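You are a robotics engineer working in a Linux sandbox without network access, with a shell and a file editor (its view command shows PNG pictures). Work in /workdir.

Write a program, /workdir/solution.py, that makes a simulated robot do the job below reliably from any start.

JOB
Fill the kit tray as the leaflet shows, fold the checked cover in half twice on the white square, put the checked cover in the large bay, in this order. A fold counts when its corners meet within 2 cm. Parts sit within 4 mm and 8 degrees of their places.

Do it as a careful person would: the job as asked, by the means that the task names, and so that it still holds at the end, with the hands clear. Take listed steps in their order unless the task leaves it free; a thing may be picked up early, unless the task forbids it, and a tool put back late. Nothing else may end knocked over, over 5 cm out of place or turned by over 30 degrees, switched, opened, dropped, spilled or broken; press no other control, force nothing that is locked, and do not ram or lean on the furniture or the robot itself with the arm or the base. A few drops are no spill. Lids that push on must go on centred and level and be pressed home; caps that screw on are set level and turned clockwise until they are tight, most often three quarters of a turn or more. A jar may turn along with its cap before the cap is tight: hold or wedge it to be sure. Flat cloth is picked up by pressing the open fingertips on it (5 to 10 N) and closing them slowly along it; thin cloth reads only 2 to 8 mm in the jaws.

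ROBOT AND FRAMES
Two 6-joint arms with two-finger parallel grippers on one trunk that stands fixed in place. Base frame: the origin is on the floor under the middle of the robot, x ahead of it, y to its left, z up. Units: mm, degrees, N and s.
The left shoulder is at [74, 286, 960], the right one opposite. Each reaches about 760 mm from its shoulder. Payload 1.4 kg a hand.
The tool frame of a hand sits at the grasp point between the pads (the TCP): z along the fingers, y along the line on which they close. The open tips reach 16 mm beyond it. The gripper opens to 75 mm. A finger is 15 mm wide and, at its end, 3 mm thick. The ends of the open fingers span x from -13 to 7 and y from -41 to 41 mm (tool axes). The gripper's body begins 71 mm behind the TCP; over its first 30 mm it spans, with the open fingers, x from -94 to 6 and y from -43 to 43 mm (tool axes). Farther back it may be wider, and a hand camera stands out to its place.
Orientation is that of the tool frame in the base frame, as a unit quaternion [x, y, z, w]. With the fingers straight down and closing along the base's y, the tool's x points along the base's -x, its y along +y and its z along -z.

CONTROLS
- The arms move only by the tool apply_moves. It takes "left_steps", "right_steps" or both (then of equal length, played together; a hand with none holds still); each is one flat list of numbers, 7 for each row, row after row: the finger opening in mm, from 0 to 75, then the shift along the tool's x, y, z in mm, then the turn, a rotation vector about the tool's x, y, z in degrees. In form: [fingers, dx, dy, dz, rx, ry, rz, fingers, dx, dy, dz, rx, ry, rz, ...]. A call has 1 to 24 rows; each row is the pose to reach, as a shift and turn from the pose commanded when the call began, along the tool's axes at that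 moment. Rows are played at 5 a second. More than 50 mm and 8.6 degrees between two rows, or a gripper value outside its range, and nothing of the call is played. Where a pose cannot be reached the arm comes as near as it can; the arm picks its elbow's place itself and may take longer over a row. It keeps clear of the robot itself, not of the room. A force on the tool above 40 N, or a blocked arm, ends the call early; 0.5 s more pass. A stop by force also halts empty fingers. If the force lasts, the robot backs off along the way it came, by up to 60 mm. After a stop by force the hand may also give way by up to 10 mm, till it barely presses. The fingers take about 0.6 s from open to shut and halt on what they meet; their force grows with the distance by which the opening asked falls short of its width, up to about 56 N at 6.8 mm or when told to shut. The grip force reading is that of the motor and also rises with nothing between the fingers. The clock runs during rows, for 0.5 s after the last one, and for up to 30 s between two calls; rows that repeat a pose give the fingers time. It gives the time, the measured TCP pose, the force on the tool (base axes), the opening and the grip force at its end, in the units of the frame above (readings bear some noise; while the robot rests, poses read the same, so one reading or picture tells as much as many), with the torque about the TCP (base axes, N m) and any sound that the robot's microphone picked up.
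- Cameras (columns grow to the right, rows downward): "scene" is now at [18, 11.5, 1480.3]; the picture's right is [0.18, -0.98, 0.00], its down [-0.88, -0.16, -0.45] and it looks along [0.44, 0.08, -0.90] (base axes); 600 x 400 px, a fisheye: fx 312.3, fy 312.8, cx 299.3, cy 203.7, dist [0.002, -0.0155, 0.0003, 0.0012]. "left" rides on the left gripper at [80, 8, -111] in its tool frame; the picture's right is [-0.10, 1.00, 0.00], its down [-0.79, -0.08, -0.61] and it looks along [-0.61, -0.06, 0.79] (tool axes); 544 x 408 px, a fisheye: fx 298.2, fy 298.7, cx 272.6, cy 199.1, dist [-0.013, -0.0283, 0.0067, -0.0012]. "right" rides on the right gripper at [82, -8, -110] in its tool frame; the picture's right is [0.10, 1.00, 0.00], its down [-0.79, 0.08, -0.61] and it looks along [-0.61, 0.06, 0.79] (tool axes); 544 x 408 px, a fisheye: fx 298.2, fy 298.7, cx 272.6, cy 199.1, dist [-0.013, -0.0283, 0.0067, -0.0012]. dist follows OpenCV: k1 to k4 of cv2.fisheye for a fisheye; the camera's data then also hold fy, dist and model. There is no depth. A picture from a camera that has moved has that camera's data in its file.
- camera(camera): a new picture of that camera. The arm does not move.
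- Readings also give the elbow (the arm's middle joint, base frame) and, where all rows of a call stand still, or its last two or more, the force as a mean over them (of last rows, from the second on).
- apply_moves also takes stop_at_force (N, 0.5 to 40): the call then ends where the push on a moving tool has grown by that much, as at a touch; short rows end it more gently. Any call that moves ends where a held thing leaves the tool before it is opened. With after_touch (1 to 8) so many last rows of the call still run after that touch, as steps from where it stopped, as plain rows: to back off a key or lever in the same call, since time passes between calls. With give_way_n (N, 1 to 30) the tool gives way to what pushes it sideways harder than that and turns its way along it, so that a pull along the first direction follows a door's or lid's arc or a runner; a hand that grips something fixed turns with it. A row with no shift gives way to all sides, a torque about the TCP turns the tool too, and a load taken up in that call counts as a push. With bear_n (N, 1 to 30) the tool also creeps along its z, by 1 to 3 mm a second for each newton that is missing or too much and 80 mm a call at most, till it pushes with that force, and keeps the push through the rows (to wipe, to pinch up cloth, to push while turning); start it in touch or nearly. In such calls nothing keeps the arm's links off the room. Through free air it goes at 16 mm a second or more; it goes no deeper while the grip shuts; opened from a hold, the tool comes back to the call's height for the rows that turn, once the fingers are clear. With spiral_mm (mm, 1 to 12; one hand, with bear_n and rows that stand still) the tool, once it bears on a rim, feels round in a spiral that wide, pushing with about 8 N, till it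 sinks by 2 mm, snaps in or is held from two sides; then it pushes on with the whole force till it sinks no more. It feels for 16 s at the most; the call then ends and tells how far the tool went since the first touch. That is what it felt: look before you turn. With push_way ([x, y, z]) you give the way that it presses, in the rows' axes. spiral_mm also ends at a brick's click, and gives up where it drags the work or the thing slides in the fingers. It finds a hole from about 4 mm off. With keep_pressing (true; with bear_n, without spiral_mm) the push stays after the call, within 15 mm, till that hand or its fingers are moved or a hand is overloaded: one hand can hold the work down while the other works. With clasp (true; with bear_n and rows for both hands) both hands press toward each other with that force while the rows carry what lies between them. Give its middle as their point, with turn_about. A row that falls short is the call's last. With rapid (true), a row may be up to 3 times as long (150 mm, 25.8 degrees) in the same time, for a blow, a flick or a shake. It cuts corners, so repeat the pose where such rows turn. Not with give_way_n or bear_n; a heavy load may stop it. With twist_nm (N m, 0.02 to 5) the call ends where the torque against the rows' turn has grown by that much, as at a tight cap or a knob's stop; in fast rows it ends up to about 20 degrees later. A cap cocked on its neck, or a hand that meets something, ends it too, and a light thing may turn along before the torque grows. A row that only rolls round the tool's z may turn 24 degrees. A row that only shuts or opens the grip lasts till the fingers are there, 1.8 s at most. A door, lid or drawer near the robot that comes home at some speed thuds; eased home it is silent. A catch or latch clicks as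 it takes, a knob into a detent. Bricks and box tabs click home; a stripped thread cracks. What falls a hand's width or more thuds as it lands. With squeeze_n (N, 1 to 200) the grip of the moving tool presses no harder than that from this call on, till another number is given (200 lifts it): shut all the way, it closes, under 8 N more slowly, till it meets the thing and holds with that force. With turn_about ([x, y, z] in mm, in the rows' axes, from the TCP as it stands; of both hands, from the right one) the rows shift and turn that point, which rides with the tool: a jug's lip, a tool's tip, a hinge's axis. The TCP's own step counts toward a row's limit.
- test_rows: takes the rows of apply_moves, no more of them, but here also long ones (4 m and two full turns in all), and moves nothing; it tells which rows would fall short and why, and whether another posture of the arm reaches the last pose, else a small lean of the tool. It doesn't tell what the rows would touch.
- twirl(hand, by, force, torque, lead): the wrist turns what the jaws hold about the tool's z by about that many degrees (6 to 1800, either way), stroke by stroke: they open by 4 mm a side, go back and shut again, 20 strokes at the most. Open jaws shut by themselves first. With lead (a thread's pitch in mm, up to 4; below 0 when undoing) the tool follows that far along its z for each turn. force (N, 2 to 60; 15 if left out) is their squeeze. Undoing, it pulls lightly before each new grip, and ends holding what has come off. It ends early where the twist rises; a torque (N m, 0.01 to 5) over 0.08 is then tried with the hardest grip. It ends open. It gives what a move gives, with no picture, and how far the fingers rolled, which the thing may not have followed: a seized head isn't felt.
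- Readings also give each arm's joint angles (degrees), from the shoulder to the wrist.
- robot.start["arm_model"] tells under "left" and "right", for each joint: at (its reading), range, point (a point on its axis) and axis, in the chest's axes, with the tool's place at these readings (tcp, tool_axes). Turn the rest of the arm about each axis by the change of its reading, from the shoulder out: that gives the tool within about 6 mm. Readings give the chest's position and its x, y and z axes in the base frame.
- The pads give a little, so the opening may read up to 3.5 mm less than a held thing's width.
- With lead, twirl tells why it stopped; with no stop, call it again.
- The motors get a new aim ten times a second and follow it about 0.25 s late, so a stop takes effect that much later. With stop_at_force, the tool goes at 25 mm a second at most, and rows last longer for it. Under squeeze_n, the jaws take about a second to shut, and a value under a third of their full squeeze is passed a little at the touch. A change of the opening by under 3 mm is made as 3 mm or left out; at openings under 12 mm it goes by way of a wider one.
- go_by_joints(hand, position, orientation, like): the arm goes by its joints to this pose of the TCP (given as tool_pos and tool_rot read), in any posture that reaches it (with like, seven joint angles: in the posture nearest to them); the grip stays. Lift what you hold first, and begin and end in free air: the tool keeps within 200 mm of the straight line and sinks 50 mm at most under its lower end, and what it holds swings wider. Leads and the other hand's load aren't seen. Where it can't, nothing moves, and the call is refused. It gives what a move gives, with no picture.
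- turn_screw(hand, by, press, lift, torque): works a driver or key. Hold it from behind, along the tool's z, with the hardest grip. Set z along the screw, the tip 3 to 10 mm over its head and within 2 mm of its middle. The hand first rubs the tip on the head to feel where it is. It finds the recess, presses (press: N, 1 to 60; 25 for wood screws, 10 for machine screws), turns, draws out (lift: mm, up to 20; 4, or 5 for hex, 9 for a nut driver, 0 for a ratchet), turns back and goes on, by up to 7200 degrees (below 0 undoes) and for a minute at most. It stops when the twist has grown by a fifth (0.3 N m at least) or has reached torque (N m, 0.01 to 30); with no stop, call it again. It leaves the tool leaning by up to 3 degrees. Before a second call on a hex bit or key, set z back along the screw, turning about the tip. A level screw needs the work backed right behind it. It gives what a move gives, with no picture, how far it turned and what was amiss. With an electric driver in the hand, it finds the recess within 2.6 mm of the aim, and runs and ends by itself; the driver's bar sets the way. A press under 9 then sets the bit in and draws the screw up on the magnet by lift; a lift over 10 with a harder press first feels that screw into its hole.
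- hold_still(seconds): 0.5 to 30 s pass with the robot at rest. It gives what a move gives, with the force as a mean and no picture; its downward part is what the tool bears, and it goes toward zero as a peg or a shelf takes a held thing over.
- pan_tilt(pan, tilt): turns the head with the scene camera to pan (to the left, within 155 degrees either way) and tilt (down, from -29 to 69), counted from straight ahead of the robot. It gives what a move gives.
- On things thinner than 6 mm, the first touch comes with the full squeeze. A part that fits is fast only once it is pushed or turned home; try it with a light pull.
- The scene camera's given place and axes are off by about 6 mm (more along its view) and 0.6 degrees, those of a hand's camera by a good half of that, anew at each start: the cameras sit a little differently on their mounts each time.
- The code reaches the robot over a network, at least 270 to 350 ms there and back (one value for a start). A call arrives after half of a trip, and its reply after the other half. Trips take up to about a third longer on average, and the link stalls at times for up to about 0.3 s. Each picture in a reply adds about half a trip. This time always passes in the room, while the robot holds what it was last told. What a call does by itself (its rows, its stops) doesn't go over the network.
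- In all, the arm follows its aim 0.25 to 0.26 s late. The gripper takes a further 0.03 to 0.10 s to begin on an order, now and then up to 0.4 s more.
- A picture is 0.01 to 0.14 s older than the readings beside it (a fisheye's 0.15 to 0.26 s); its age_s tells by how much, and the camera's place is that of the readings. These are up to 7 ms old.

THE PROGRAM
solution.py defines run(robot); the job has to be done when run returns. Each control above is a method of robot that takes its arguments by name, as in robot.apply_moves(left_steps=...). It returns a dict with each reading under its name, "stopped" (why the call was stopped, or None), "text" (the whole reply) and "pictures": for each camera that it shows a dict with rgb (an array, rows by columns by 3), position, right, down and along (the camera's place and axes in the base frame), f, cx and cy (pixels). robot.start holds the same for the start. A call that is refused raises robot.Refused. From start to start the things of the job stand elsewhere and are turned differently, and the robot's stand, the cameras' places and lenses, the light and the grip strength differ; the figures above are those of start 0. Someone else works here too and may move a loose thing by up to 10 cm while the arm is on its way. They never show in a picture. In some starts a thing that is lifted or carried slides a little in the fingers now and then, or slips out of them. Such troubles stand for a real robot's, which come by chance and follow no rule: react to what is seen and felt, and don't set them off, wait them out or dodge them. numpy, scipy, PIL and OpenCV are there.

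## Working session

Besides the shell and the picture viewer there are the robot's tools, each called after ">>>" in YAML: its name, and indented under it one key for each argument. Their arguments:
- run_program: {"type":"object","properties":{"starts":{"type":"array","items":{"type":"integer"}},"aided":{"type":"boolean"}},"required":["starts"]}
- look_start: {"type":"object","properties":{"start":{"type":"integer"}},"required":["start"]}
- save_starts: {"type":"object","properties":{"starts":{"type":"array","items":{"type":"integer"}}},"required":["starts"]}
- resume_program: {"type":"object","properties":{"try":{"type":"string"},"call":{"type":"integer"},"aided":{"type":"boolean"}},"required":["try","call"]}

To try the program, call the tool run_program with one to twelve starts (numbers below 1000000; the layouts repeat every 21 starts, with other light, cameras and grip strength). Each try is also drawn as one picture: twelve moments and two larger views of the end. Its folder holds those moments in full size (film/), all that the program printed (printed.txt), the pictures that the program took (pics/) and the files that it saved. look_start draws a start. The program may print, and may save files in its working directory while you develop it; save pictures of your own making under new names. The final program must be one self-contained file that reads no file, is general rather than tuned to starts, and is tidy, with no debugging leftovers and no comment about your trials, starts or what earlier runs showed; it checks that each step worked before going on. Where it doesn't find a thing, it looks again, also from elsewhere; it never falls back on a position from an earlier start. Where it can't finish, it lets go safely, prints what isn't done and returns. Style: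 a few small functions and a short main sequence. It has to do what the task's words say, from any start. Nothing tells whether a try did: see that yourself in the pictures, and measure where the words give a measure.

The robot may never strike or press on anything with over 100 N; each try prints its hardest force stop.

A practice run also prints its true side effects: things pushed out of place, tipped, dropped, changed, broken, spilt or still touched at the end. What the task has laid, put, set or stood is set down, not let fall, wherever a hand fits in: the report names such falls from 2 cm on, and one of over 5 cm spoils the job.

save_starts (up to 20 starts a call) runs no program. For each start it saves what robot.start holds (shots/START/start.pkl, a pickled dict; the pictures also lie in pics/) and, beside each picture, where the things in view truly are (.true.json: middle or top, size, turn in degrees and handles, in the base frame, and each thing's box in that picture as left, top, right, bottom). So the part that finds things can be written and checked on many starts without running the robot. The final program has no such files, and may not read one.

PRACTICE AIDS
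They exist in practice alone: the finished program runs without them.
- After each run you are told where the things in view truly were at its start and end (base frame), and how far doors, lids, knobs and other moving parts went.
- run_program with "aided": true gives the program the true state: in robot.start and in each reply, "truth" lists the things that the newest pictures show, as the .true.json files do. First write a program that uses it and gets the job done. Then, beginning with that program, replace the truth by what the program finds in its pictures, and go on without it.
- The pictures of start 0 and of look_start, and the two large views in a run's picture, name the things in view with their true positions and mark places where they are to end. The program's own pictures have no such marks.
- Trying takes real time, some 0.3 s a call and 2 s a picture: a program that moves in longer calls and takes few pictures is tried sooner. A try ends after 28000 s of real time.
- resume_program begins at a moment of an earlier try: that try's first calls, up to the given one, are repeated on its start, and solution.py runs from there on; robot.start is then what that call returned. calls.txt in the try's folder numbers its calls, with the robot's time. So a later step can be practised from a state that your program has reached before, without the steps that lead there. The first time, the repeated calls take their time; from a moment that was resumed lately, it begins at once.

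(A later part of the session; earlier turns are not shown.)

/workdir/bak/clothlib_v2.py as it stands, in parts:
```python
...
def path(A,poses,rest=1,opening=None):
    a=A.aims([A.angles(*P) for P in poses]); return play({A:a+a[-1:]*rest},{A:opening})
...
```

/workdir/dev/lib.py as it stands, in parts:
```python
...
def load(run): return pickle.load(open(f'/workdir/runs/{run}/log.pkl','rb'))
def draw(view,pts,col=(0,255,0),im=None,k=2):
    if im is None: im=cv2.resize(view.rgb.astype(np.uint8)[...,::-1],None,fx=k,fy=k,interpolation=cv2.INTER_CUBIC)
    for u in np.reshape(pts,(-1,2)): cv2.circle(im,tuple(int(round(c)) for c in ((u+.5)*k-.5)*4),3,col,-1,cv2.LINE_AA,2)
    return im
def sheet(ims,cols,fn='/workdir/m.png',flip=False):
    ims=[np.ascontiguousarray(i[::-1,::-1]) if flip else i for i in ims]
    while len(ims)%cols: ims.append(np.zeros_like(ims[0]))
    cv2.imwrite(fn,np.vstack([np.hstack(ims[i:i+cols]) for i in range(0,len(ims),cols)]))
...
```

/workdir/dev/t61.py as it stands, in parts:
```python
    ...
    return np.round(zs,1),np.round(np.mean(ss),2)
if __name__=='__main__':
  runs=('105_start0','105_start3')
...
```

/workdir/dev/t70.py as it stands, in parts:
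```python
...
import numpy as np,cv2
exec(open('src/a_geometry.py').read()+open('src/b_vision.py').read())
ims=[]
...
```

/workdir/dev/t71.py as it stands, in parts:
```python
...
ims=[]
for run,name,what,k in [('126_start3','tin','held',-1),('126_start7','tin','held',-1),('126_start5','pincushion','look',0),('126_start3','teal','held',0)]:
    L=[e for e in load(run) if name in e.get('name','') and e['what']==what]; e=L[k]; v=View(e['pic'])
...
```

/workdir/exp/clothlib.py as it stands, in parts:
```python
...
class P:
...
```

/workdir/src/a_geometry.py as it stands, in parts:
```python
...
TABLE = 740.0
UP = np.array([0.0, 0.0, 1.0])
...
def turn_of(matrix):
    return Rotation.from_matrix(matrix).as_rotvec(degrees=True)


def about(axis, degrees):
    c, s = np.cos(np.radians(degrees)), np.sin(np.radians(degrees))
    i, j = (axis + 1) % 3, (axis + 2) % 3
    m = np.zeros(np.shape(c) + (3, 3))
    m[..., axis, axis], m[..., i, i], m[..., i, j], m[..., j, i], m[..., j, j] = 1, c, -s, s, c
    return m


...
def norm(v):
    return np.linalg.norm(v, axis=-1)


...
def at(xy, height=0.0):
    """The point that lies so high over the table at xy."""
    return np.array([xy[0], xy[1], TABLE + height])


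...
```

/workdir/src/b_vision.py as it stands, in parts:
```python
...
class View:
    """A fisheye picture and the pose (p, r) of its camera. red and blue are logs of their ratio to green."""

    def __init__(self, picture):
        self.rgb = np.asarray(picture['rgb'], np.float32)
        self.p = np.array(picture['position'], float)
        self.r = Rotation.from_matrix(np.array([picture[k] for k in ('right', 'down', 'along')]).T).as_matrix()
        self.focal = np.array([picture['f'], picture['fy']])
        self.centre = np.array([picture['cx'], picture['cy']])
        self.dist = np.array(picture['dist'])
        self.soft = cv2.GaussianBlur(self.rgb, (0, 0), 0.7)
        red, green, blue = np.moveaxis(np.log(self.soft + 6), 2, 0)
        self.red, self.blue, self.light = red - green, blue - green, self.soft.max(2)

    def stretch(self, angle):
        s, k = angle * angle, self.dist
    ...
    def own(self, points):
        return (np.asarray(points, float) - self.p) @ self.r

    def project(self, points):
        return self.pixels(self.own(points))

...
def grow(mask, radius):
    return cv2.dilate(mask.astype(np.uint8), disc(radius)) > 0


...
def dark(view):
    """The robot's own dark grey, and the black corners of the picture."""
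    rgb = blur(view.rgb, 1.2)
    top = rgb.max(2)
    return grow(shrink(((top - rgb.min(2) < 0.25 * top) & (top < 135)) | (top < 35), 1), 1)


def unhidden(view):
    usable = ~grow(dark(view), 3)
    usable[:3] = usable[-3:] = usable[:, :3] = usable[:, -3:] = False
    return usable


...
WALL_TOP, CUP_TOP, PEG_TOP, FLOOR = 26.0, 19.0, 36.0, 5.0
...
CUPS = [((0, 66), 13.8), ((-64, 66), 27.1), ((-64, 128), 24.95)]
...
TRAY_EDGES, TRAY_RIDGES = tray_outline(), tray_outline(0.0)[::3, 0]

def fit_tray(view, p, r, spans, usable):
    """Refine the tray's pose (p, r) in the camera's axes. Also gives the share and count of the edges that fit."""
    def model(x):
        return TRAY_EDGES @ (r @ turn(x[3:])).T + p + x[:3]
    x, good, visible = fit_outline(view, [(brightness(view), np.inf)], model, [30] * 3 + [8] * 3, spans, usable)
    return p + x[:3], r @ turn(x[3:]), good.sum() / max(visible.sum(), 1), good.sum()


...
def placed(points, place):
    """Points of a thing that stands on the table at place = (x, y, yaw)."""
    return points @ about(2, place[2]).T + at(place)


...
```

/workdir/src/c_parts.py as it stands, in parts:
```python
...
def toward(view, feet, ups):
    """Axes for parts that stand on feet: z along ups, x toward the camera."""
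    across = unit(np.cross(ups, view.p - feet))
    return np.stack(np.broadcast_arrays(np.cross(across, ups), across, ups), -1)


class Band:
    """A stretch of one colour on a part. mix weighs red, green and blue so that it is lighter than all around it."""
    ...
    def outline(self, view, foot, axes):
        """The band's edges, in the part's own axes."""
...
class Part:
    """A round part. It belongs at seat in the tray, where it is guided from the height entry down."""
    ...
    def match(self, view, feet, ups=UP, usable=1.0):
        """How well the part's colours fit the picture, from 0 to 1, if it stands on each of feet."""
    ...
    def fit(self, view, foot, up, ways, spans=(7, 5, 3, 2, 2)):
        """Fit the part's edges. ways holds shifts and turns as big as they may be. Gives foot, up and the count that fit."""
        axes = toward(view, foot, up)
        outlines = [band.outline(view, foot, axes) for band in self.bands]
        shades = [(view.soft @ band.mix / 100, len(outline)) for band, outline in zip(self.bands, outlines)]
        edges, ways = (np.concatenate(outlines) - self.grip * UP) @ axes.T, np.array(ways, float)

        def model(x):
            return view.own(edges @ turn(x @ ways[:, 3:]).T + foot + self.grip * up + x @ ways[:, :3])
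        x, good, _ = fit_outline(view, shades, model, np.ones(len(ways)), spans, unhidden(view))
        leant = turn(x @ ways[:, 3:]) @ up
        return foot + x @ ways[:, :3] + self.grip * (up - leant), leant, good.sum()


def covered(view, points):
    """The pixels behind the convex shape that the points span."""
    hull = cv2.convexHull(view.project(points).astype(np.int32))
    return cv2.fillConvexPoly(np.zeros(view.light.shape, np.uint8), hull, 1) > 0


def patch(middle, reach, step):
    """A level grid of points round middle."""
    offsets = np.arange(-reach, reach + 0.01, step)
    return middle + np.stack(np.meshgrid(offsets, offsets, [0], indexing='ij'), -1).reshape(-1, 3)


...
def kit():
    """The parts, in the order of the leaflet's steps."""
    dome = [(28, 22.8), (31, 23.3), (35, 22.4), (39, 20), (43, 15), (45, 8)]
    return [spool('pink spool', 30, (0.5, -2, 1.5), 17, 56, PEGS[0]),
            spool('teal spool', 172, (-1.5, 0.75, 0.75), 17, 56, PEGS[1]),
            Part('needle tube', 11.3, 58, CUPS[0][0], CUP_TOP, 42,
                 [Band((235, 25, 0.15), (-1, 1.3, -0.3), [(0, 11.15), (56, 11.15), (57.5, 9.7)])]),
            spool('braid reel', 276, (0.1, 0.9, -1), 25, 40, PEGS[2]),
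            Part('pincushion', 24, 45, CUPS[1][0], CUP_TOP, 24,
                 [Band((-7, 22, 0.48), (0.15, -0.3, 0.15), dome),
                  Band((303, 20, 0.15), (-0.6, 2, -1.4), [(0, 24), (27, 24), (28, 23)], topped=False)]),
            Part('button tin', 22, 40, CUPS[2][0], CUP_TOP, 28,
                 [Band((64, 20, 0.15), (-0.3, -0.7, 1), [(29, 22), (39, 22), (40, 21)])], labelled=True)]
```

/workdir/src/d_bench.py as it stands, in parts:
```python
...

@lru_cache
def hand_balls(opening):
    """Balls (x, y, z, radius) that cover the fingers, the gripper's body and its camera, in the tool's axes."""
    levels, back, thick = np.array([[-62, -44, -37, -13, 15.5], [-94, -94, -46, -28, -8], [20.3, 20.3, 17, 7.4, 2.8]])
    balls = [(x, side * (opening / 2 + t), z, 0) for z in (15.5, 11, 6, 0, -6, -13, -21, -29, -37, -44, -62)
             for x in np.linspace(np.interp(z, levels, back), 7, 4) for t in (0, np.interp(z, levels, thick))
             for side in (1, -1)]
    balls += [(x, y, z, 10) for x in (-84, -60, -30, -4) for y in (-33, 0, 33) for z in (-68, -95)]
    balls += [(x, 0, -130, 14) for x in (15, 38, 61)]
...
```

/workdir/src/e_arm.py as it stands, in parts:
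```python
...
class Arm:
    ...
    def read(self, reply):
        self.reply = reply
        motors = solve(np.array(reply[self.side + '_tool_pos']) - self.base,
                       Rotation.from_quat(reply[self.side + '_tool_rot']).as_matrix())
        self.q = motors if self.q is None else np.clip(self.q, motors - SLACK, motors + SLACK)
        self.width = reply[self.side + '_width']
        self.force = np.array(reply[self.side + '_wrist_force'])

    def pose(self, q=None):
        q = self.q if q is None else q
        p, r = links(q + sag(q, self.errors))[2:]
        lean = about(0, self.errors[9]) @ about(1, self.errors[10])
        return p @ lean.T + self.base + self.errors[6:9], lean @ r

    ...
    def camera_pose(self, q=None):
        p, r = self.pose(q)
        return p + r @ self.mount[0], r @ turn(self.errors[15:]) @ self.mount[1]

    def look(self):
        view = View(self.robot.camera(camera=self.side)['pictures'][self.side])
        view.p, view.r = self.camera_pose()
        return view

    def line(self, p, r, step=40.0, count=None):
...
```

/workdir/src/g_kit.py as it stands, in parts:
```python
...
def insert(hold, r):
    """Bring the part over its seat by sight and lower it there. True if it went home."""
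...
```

View /workdir/m.png

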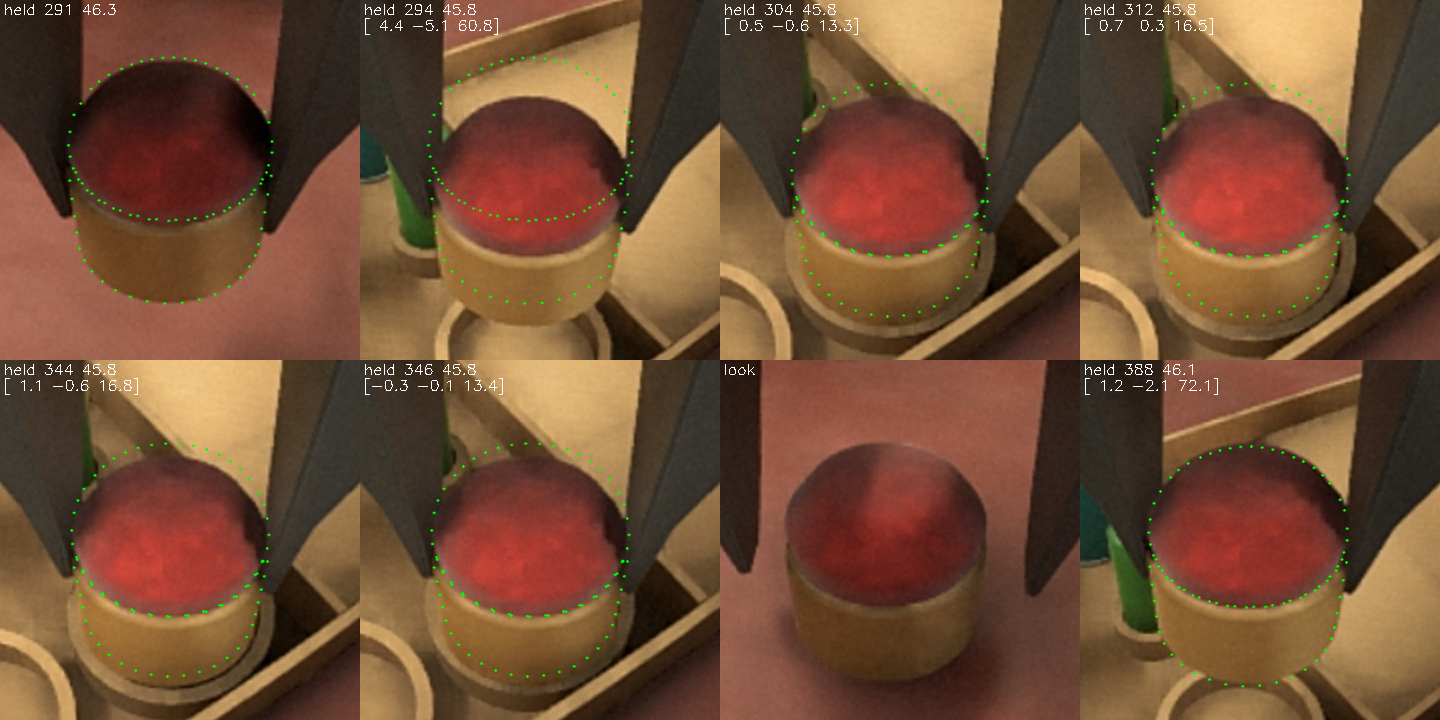

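```bash
cd /workdir; python3 - <<'E'
def sub(f,a,b,n=1):
    s=open(f).read(); assert s.count(a)>=1,(f,a); open(f,'w').write(s.replace(a,b,n))
sub('src/b_vision.py',"        self.red, self.blue, self.light = red - green, blue - green, self.soft.max(2)\n","        self.red, self.blue, self.light = red - green, blue - green, self.soft.max(2)\n        self.clear = np.pad(np.ones(np.subtract(green.shape, 6), bool), 3)\n")
sub('src/b_vision.py',"""    usable = ~grow(dark(view), 3)
    usable[:3] = usable[-3:] = usable[:, :3] = usable[:, -3:] = False
    return usable
""","""    return view.clear & ~grow(dark(view), 3)
""")
sub('src/b_vision.py','red and blue are logs of their ratio to green."""','red and blue are logs of their ratio to green.\n\n    clear marks the pixels that neither the picture\'s border nor the camera\'s own gripper spoils."""')
sub('src/c_parts.py',"spans, unhidden(view))","spans, view.clear)")
sub('src/d_bench.py','''@lru_cache
def hand_balls(opening):
    """Balls (x, y, z, radius) that cover the fingers, the gripper's body and its camera, in the tool's axes."""
    levels, back, thick = np.array([[-62, -44, -37, -13, 15.5], [-94, -94, -46, -28, -8], [20.3, 20.3, 17, 7.4, 2.8]])
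    balls = [(x, side * (opening / 2 + t), z, 0) for z in (15.5, 11, 6, 0, -6, -13, -21, -29, -37, -44, -62)
             for x in np.linspace(np.interp(z, levels, back), 7, 4) for t in (0, np.interp(z, levels, thick))
             for side in (1, -1)]
''','''def finger(opening, side, depths=(15.5, 11, 6, 0, -6, -13, -21, -29, -37, -44, -62)):
    """Points on one finger, in the tool's axes."""
    levels, back, thick = np.array([[-62, -44, -37, -13, 15.5], [-94, -94, -46, -28, -8], [20.3, 20.3, 17, 7.4, 2.8]])
    return np.array([(x, side * (opening / 2 + t), z) for z in depths for t in (0, np.interp(z, levels, thick))
                     for x in np.linspace(np.interp(z, levels, back), 7, 4)])


@lru_cache
def hand_balls(opening):
    """Balls (x, y, z, radius) that cover the fingers, the gripper's body and its camera, in the tool's axes."""
    balls = [(*point, 0) for side in (1, -1) for point in finger(opening, side)]
''')
sub('src/e_arm.py',"""        view.p, view.r = self.camera_pose()
        return view
""","""        (view.p, view.r), (p, r) = self.camera_pose(), self.pose()
        for side in (1, -1):
            view.clear &= ~grow(covered(view, p + finger(self.width + 1.5, side, (15.5, -13, -37)) @ r.T), 2)
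        return view
""")
E
cat > dev/t72.py <<'E'
import sys; sys.path.insert(0,'dev')
from lib import *
def held(runs):
    for run in runs:
        for i,e in enumerate(load(run)):
            if e.get('what')=='held' and e['width']>18:
                v=View(e['pic']); p,r=e['pose']
                for side in (1,-1): v.clear&=~grow(covered(v,p+finger(e['width']+1.5,side,(15.5,-13,-37))@r.T),2)
                yield run,i,e,v
def tile(v,part,f,up,txt):
    ax=toward(v,f,up); o=(np.concatenate([b.outline(v,f,ax) for b in part.bands])[:,0]@ax.T+f)
    im=draw(v,v.project(o),k=2); m=cv2.resize(v.clear.astype(np.uint8),None,fx=2,fy=2)==0; im[m]=im[m]*.6+(90,0,0)
    im=np.ascontiguousarray(im[::-1,::-1][270:620,410:710]); cv2.putText(im,txt,(3,14),0,.45,(255,255,255),1); return im
def fit(part,v,pose,foot,up,spread,spans):
    p,r=pose; foot,up,count=part.fit(v,p+r@foot,r@up,np.diag(spread)@np.kron(np.eye(2),r.T),spans); return (foot-p)@r,up@r,count
if __name__=='__main__':
    part=kit()[4]; ims=[]
    part.bands[0].mix=np.array(eval(sys.argv[1]),np.float32)
    for run,i,e,v in held(['109_start0','126_start3','126_start7']):
        if e['name']!='pincushion': continue
        p,r=e['pose']; foot,up=e['own']
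        if 'off' not in e: f0,u0=foot,up
        if len(ims)>=10 and run=='126_start3' and e['n']<380: continue
        t=time.time(); fits=[fit(part,v,e['pose'],f0-s*u0,u0,[2,.5,4,.3,2.5,0],(7,5,3,2,2)) for s in (-4,0,4,8,12,16)]
        f,u,c=max(fits,key=lambda x:x[2]); print(run,e['n'],[int(x[2]) for x in fits],(f-f0).round(1),np.degrees(np.cross(u0,u)[1]).round(1),round(time.time()-t,2))
        ims.append(tile(v,part,p+r@f,r@u,f'{e["n"]} {c}'))
    sheet(ims,5)
E
rm -f m.png; python3 dev/t72.py '(0.1,-0.8,0.1)'
```

```text
109_start0 197 [104, 106, 110, 10, 13, 9] [-1.6  0.   0.1] -2.4 0.17
109_start0 200 [96, 98, 99, 7, 8, 8] [-1.3  0.1 -0.1] -2.1 0.18
109_start0 208 [108, 110, 110, 13, 16, 5] [-1.6  0.   0.6] -2.1 0.17
109_start0 210 [86, 89, 88, 7, 11, 11] [-1.1  0.1  0.7] -1.2 0.13
126_start3 291 [87, 88, 89, 89, 9, 10] [-1.   0.3  1.5] -1.9 0.1
126_start3 294 [7, 29, 29, 81, 82, 84] [ 1.8  0.1 11.4] -0.6 0.1
126_start3 302 [8, 13, 39, 86, 91, 91] [ 1.3  0.1 11.7] -1.0 0.1
126_start3 304 [9, 13, 32, 71, 74, 75] [ 1.8  0.1 11.3] -0.7 0.1
126_start3 312 [10, 35, 48, 82, 81, 86] [ 0.8  0.1 12. ] -1.7 0.1
126_start3 314 [7, 14, 40, 80, 79, 85] [ 1.2  0.2 11.6] -1.4 0.1
126_start3 385 [102, 103, 103, 10, 10, 10] [-0.8 -0.  -0.6] -1.8 0.11
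126_start3 388 [88, 89, 90, 5, 4, 4] [-1.  -0.  -0.6] -2.1 0.1
126_start3 394 [101, 102, 102, 19, 20, 19] [-0.5 -0.1 -1.1] -1.8 0.1
126_start3 396 [74, 72, 73, 4, 33, 35] [-0.4  0.  -1. ] -1.6 0.1
126_start7 240 [88, 88, 88, 11, 13, 9] [-1.9  0.2  0.3] -2.4 0.1
126_start7 242 [77, 76, 74, 12, 14, 7] [-1.7  0.3  0.3] -2.3 0.1
126_start7 251 [78, 77, 66, 13, 14, 6] [-3.   0.2  1.1] -3.4 0.1
126_start7 254 [77, 76, 74, 13, 17, 6] [-2.5  0.2  0.5] -3.2 0.1
126_start7 256 [57, 56, 52, 12, 15, 7] [-0.2  0.3 -0.9] -1.1 0.1
```

View /workdir/m.png

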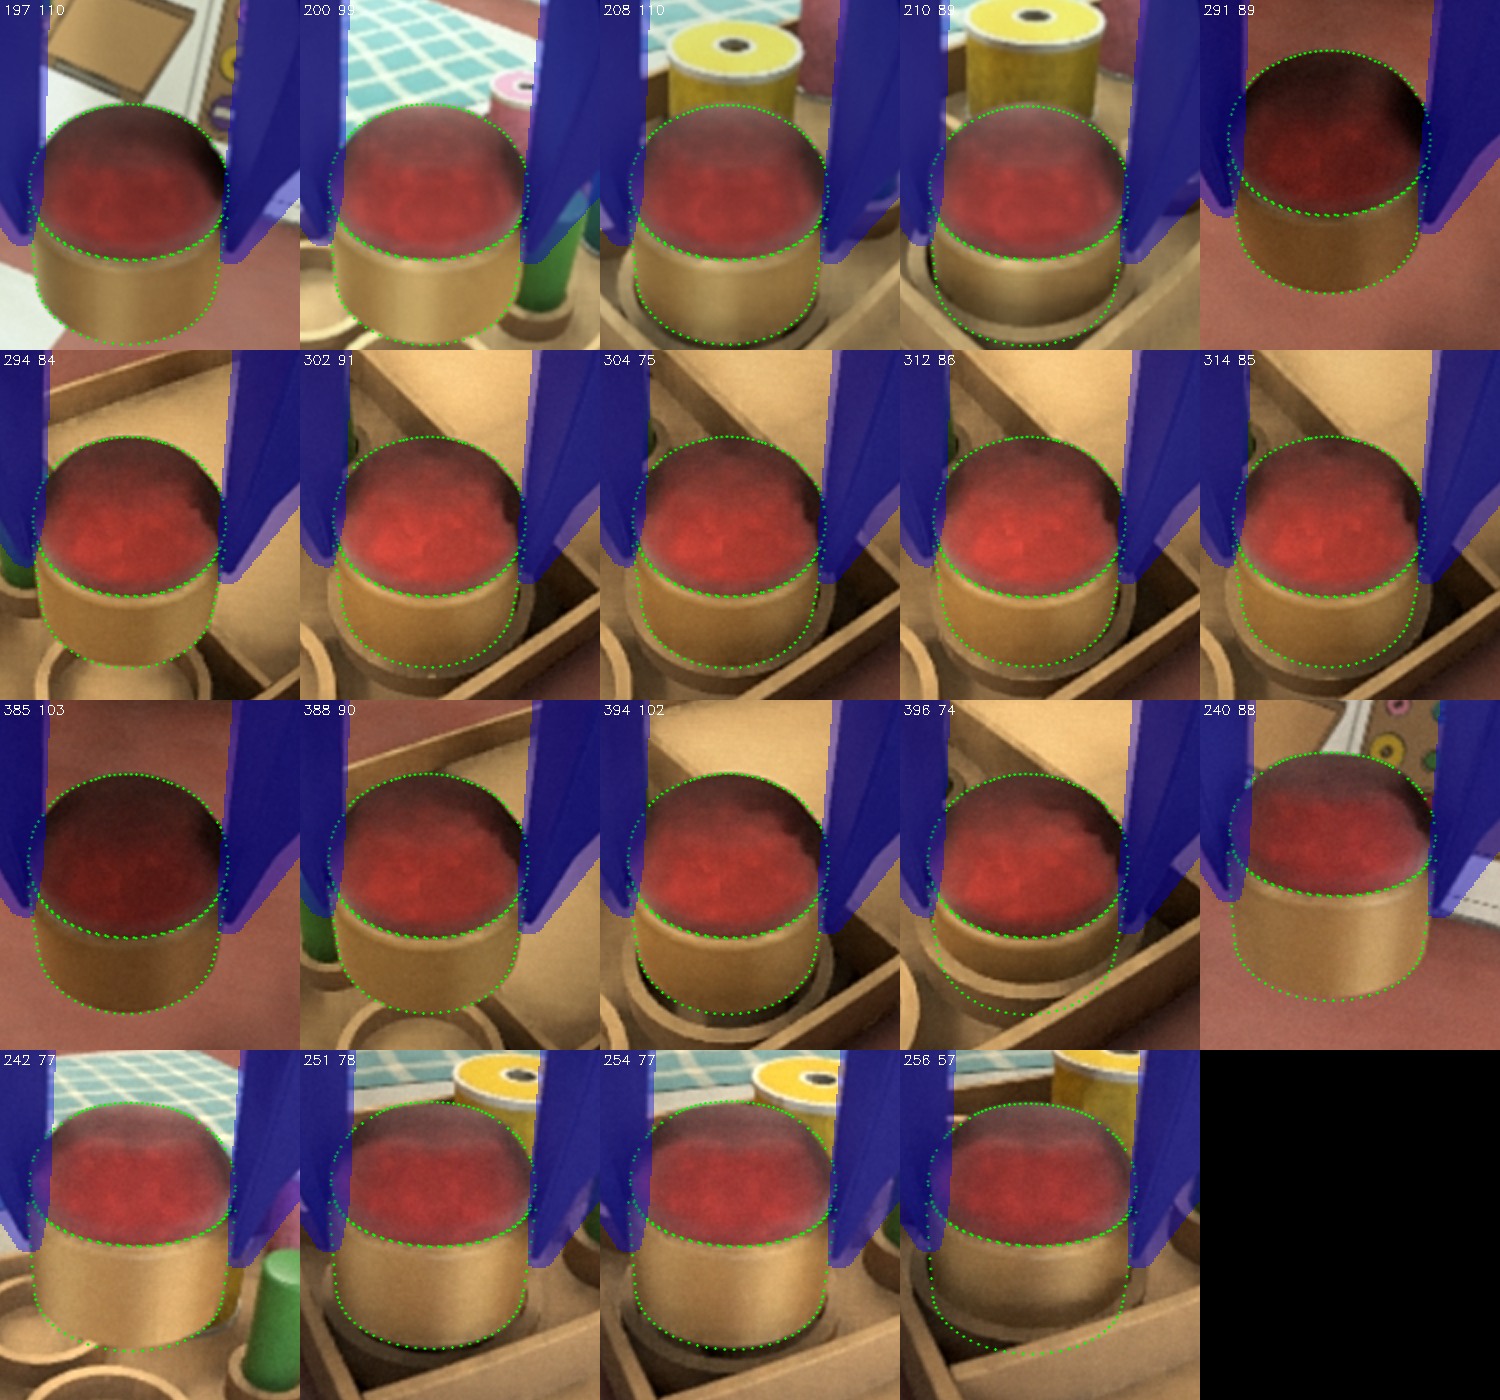

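```bash
cd /workdir; sed -i 's/Band((-7, 22, 0.48), (0.15, -0.3, 0.15), dome)/Band((-7, 22, 0.48), (0.1, -0.8, 0.1), dome)/' src/c_parts.py; cat > dev/t73.py <<'E'
import sys; sys.path.insert(0,'dev')
from t72 import *
K={p.name:p for p in kit()}
RUNS=['109_start0','126_start3','126_start5','126_start7']
def looks(name):
    for run in RUNS:
        for e in load(run):
            if e.get('what')=='look' and e['name']==name:
                v=View(e['pic']); p,r=e['pose']
                if norm(v.p-e['foot'])>260 or run=='126_start5' and name=='pincushion': continue
                for side in (1,-1): v.clear&=~grow(covered(v,p+finger(min(75,2*K[name].radius+20)+1.5,side,(15.5,-13,-37))@r.T),2)
                yield v,e['foot']*[1,1,0]+TABLE*UP,r
def bias(part,V):
    out=[]
    for v,f0,r in V:
        g=patch(f0,12,1.5); f=g[part.match(v,g).argmax()]; ax=toward(v,f,UP)
        f1,u,c=part.fit(v,f,UP,np.diag([4,4,4,2.5,2.5,0])[:5]); f1,u,c=part.fit(v,f1,u,np.diag([4,4,4,2.5,2.5,0])[:5],(2,2))
        out.append([*(f1-f)@ax,*np.degrees(u@ax)[:2],c])
    return np.array(out)
if __name__=='__main__':
    for name,part in K.items():
        o=bias(part,list(looks(name))); print(name,len(o),np.median(o,0),o.std(0))
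E
python3 dev/t73.py
```

```text
pink spool 10 [  0.21  -0.08  -0.38   0.4   -0.   152.  ] [1.06 0.41 1.26 0.37 0.11 5.75]
teal spool 15 [  0.56  -0.3    1.22   0.58   0.09 156.  ] [0.77 0.43 0.88 0.35 0.14 4.94]
needle tube 12 [  1.53  -0.29  -0.96  -0.41  -0.12 109.  ] [0.78 0.28 0.29 0.34 0.1  1.04]
braid reel 13 [ -0.92  -0.15  -0.41   0.44  -0.01 138.  ] [1.24 0.48 1.14 0.35 0.12 5.41]
pincushion 15 [ -1.48  -0.31  -2.27   1.63   0.01 119.  ] [1.48 0.54 2.43 1.15 0.3  9.95]
button tin 25 [ 2.28  0.03 -0.18 -0.    0.   78.  ] [ 2.27  1.17  1.33  0.29  0.37 27.67]
```

```bash
cd /workdir; cat > dev/t74.py <<'E'
import sys; sys.path.insert(0,'dev')
from t73 import *
V=list(looks('pincushion'))
def mk(h1=28,r1=22.8,top=0,rm=23.3,hb=28):
    dome=[(h1,r1),(31,rm),(35+top*.3,22.4),(39+top*.6,20),(43+top*.9,15),(45+top,8)]
    return Part('pincushion',24,45,CUPS[1][0],CUP_TOP,24,[Band((-7,22,.48),(.1,-.8,.1),dome),Band((303,20,.15),(-.6,2,-1.4),[(0,24),(hb-1,24),(hb,23)],topped=False)])
for kw in [{},dict(top=1),dict(top=-1),dict(h1=29,hb=29),dict(h1=27,hb=27),dict(h1=27,hb=27,top=-1),dict(h1=26,hb=26,top=-1),dict(r1=22),dict(r1=23.5)]:
    o=bias(mk(**kw),V); print(kw,np.median(o,0),o.std(0))
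V=list(looks('button tin')); print(bias(K['button tin'],V))
E
python3 dev/t74.py
```

```text
{} [ -1.48  -0.31  -2.27   1.63   0.01 119.  ] [1.48 0.54 2.43 1.15 0.3  9.95]
{'top': 1} [ -1.78  -0.4   -3.19   1.13   0.01 112.  ] [ 1.23  0.7   2.09  0.83  0.37 10.36]
{'top': -1} [ -1.29  -0.3   -1.49   2.12   0.01 119.  ] [1.47 0.51 2.64 1.44 0.24 7.76]
{'h1': 29, 'hb': 29} [ -2.26  -0.48  -2.19   3.03   0.05 121.  ] [1.42 0.59 2.74 1.35 0.29 8.96]
{'h1': 27, 'hb': 27} [ -0.32   0.04  -2.26   0.19   0.02 116.  ] [1.49 0.44 2.05 0.83 0.25 9.72]
{'h1': 27, 'hb': 27, 'top': -1} [ -0.38   0.22  -1.54   0.67   0.05 119.  ] [1.75 0.39 2.72 1.22 0.24 7.8 ]
{'h1': 26, 'hb': 26, 'top': -1} [  1.3    0.02  -1.66  -0.96   0.12 116.  ] [1.38 0.47 2.42 0.88 0.23 8.29]
{'r1': 22} [-1.74 -0.05 -2.26  1.47 -0.   99.  ] [1.4  0.67 2.63 1.   0.45 7.26]
{'r1': 23.5} [ -0.96  -0.3   -2.08   0.97   0.06 111.  ] [ 1.39  0.53  2.13  1.03  0.28 10.6 ]
[[ 0.    0.    0.    0.    0.    0.  ]
 [-0.14  0.61  0.33  0.   -0.    0.  ]
 [-0.33  0.02  1.66 -0.39  0.42  9.  ]
 [ 3.21 -0.8   1.18 -0.53  0.35 80.  ]
 [ 6.55 -1.53  3.51  0.04  0.43 80.  ]
 [-2.52 -0.43 -2.23 -0.33  0.3  74.  ]
 [-4.37  4.85 -1.34  0.2   0.36 75.  ]
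 [ 3.8   1.24 -0.18  0.29  0.14 74.  ]
 [ 3.18 -1.64 -0.2  -0.08  0.31 75.  ]
 [ 2.28  0.03  0.79  0.29 -0.04 78.  ]
 [ 2.63  0.06  0.93  0.29 -0.44 78.  ]
 [ 2.84 -0.35  0.6   0.46 -0.56 80.  ]
 [ 4.08 -0.6   1.58  0.55 -0.63 80.  ]
 [ 0.82  0.43 -1.75 -0.12  0.   80.  ]
 [ 2.45 -0.04 -0.25  0.11 -0.14 80.  ]
 [ 0.83  0.65 -1.35 -0.09 -0.49 80.  ]
 [ 4.41  0.39  0.84  0.17 -0.48 80.  ]
 [ 1.91  0.48 -1.32 -0.19 -0.38 79.  ]
 [ 2.12  0.42 -0.15 -0.   -0.42 80.  ]
 [ 0.    0.    0.    0.    0.    0.  ]
 [ 0.5   0.18 -1.63 -0.64 -0.91 79.  ]
 [ 0.9   0.92 -1.9  -0.28  0.06 71.  ]
 [ 3.69 -0.1  -0.39 -0.12  0.21 74.  ]
 [ 2.55  1.21 -1.55 -0.28  0.16 72.  ]
 [ 3.59 -0.33 -0.93 -0.2   0.19 72.  ]]
```

```bash
cd /workdir; python3 - <<'E'
def sub(f,a,b,n=1):
    s=open(f).read(); assert s.count(a)>=1,(f,a); open(f,'w').write(s.replace(a,b,n))
sub('src/c_parts.py',"dome = [(28, 22.8), (31, 23.3), (35, 22.4), (39, 20), (43, 15), (45, 8)]","dome = [(27, 22.9), (31, 23.3), (35, 22.3), (38.7, 20), (42.5, 15), (44.5, 8)]")
sub('src/c_parts.py',"[(0, 24), (27, 24), (28, 23)]","[(0, 24), (26, 24), (27, 23)]")
sub('src/b_vision.py',"def fit_tray(view, p, r, spans, usable):","def fit_tray(view, p, r, spans, usable, shift=30.0, lean=8.0):")
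sub('src/b_vision.py',"[30] * 3 + [8] * 3, spans","[shift] * 3 + [lean] * 3, spans")
E
cat > dev/t75.py <<'E'
import sys; sys.path.insert(0,'dev')
from t72 import *
K=kit(); names=[p.name for p in K]; ims=[]
for run,i,e,v in held(['109_start0','126_start3','126_start7']):
    if 'trayfit' not in e: prev=None; continue
    k=names.index(e['name']); part=K[k]
    if k<4 or (k==4 and run=='126_start3' and 304<e['n']<380): continue
    usable=unhidden(v)
    for shape in [part.shape(e['foot'],e['up'])]+[o.shape(placed(o.seat,e['tray']),UP) for o in K[:k]]:
        if v.own(shape)[:,2].min()>20: usable&=~covered(v,shape)
    P0=at(e['tray']),about(2,e['tray'][2]); S=P0[0]+P0[1]@part.seat
    def go(P,spans,*a):
        p,r,share,count=fit_tray(v,v.own(P[0]),v.r.T@P[1],spans,usable,*a); P=v.p+v.r@p,v.r@r
        return P,'%s %s %.2f %d'%((P[0]+P[1]@part.seat-S).round(1),turn_of(P[1]@P0[1].T).round(1),share,count)
    a=go(P0,(8,6,4,3,2,2)); b=go(prev,(4,3,2,2),2.5,.5) if prev else go(P0,(8,6,4,3,2,2),5,1); prev=b[0]
    print(run[-1],part.name[:4],e['n'],a[1],'|',b[1])
    if k==5 and run!='109_start0': ims.append(draw(v,v.project(TRAY_EDGES[::1,0]@prev[1].T+prev[0]),k=2)[150:700,150:950])
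sheet(ims[-4:],2,flip=True)
E
rm -f m.png; python3 dev/t75.py
```

```text
0 pinc 200 [-1.5 -0.1 -0.1] [ 0.2 -0.   0.1] 0.94 272 | [-1.5 -0.1 -0.1] [ 0.2 -0.   0.1] 0.94 273
0 pinc 208 [-1.2 -0.5  0.7] [0.1 0.  0. ] 0.87 210 | [-1.2 -0.5  0.6] [ 0.1 -0.   0. ] 0.87 210
0 pinc 210 [-1.2 -0.3  1.1] [ 0.2 -0.1  0. ] 0.87 183 | [-1.2 -0.3  1.1] [ 0.2 -0.1  0. ] 0.86 182
0 butt 283 [0.3 0.4 0.5] [ 0.2 -0.  -0. ] 0.97 281 | [0.3 0.4 0.4] [ 0.1 -0.  -0. ] 0.94 273
0 butt 292 [-0.2 -0.1  0.8] [ 0.1  0.  -0. ] 0.89 211 | [-0.2 -0.1  0.8] [ 0.1  0.  -0. ] 0.89 211
0 butt 294 [ 0.2 -0.1  1.5] [ 0.1  0.  -0.1] 0.88 179 | [ 0.2 -0.1  1.5] [ 0.2  0.  -0.1] 0.87 177
3 pinc 294 [-0.2  0.9 -0.4] [ 0.2 -0.1  0.1] 0.93 347 | [-0.2  0.9 -0.4] [ 0.2 -0.1  0.1] 0.93 347
3 pinc 302 [ 0.2  0.6 -0.1] [ 0.2 -0.2  0.1] 0.80 246 | [ 0.2  0.6 -0.1] [ 0.2 -0.1  0.1] 0.81 249
3 pinc 304 [-0.4  1.6 -0.8] [ 0.2 -0.1  0.1] 0.81 244 | [-0.4  1.6 -0.8] [ 0.2 -0.2  0.1] 0.82 245
3 pinc 388 [-0.1  0.8 -0.2] [ 0.1 -0.1  0.2] 0.95 361 | [-0.1  0.8 -0.2] [ 0.1 -0.1  0.2] 0.95 361
3 pinc 394 [-0.2  0.9  0. ] [ 0.1 -0.1  0.2] 0.84 297 | [-0.2  0.9  0.1] [ 0.1 -0.1  0.2] 0.84 297
3 pinc 396 [ 0.   0.6 -0. ] [ 0.  -0.2  0.2] 0.75 225 | [ 0.   0.6 -0. ] [ 0.1 -0.2  0.2] 0.75 226
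3 butt 434 [ 0.7 -0.1 -1.7] [-0.3  0.4  0.1] 0.90 138 | [ 0.7 -0.1 -1.6] [-0.2  0.2 -0. ] 0.89 137
3 butt 443 [ 1.4 -0.7 -0.3] [-0.2 -0.3  0. ] 0.81 91 | [ 1.1 -0.6 -0.4] [-0.1  0.2  0. ] 0.81 91
3 butt 451 [ 1.9 -0.5  0.6] [-0.2 -0.4  0.2] 0.75 81 | [ 1.5 -0.3  0.4] [0.  0.2 0. ] 0.80 86
3 butt 454 [ 2.2 -0.5  0.4] [-0.3 -0.2  0.2] 0.79 92 | [ 1.9 -0.4  0.3] [0.  0.2 0. ] 0.80 91
3 butt 456 [ 1.9 -0.4 -0.7] [-0.1 -0.1  0.1] 0.82 77 | [ 2.1 -0.4 -0.4] [0.  0.1 0.1] 0.75 70
7 pinc 242 [-0.6 -0.4 -0.2] [ 0.1 -0.  -0.1] 0.94 275 | [-0.6 -0.4 -0.2] [ 0.1 -0.  -0.1] 0.94 275
7 pinc 251 [-0.1  0.3 -0.2] [ 0.1 -0.3 -0.2] 0.87 161 | [-0.3  0.1  0.1] [ 0.1 -0.2 -0.1] 0.89 165
7 pinc 254 [-0.1  0.2  0.1] [ 0.  -0.2 -0.1] 0.88 171 | [-0.1  0.2  0.2] [ 0.1 -0.2 -0.1] 0.88 172
7 pinc 256 [0.4 0.3 0.1] [-0.2 -0.3 -0.2] 0.80 126 | [0.3 0.2 0.4] [ 0.  -0.2 -0.1] 0.81 127
7 butt 295 [-0.2  0.3  0.7] [ 0.1 -0.1 -0.1] 0.90 188 | [-0.2  0.3  0.7] [ 0.1 -0.1 -0.1] 0.92 190
7 butt 304 [ 0.5 -0.8  0.7] [-0.2 -0.3  0. ] 0.70 105 | [ 0.4 -0.5  0.9] [ 0.  -0.2 -0. ] 0.74 111
```

View /workdir/m.png

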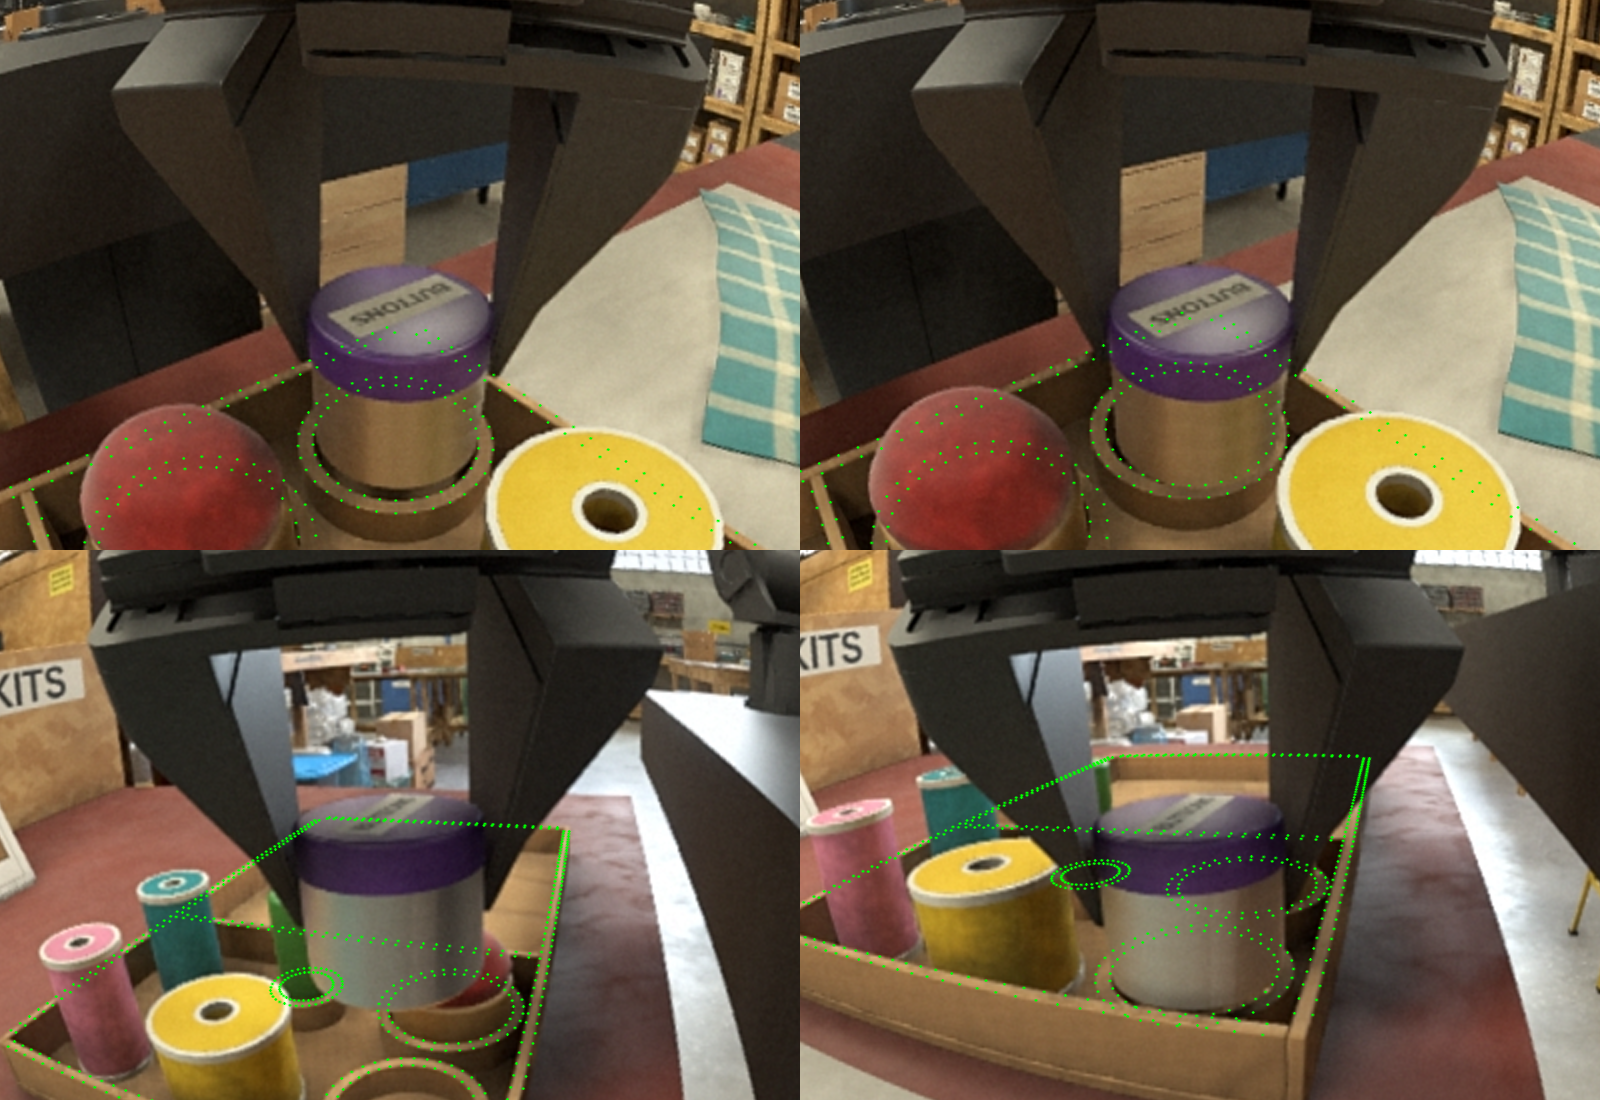

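```bash
cd /workdir; python3 - <<'E'
import sys; sys.path.insert(0,'dev')
from lib import *
for e in load('126_start3'):
    if e.get('what')=='held' and e['name']=='teal spool': print(e['n'],e['width'],e['pose'][0],e['foot']); break
E
grep -n "" runs/126_start3/calls.txt | sed -n '108,122p' | cut -c1-260; ls runs/126_start3
```

```text
112 19.5 [ 468.95 -307.9   842.9 ] [ 472.57 -308.26  795.86]
108:108 228.3 s camera
109:109 231.6 s apply_moves
110:110 231.8 s camera
111:111 235.0 s apply_moves
112:112 235.3 s camera
113:113 236.7 s go_by_joints
114:114 241.4 s apply_moves
115:115 241.8 s camera
116:116 247.7 s apply_moves
117:117 249.1 s apply_moves
118:118 249.4 s camera
119:119 255.8 s apply_moves
120:120 256.1 s camera
121:121 258.6 s apply_moves
122:122 261.6 s apply_moves
calls.txt
film
film.png
log.pkl
pics
printed.txt
solution.py
state_ready.pkl
```

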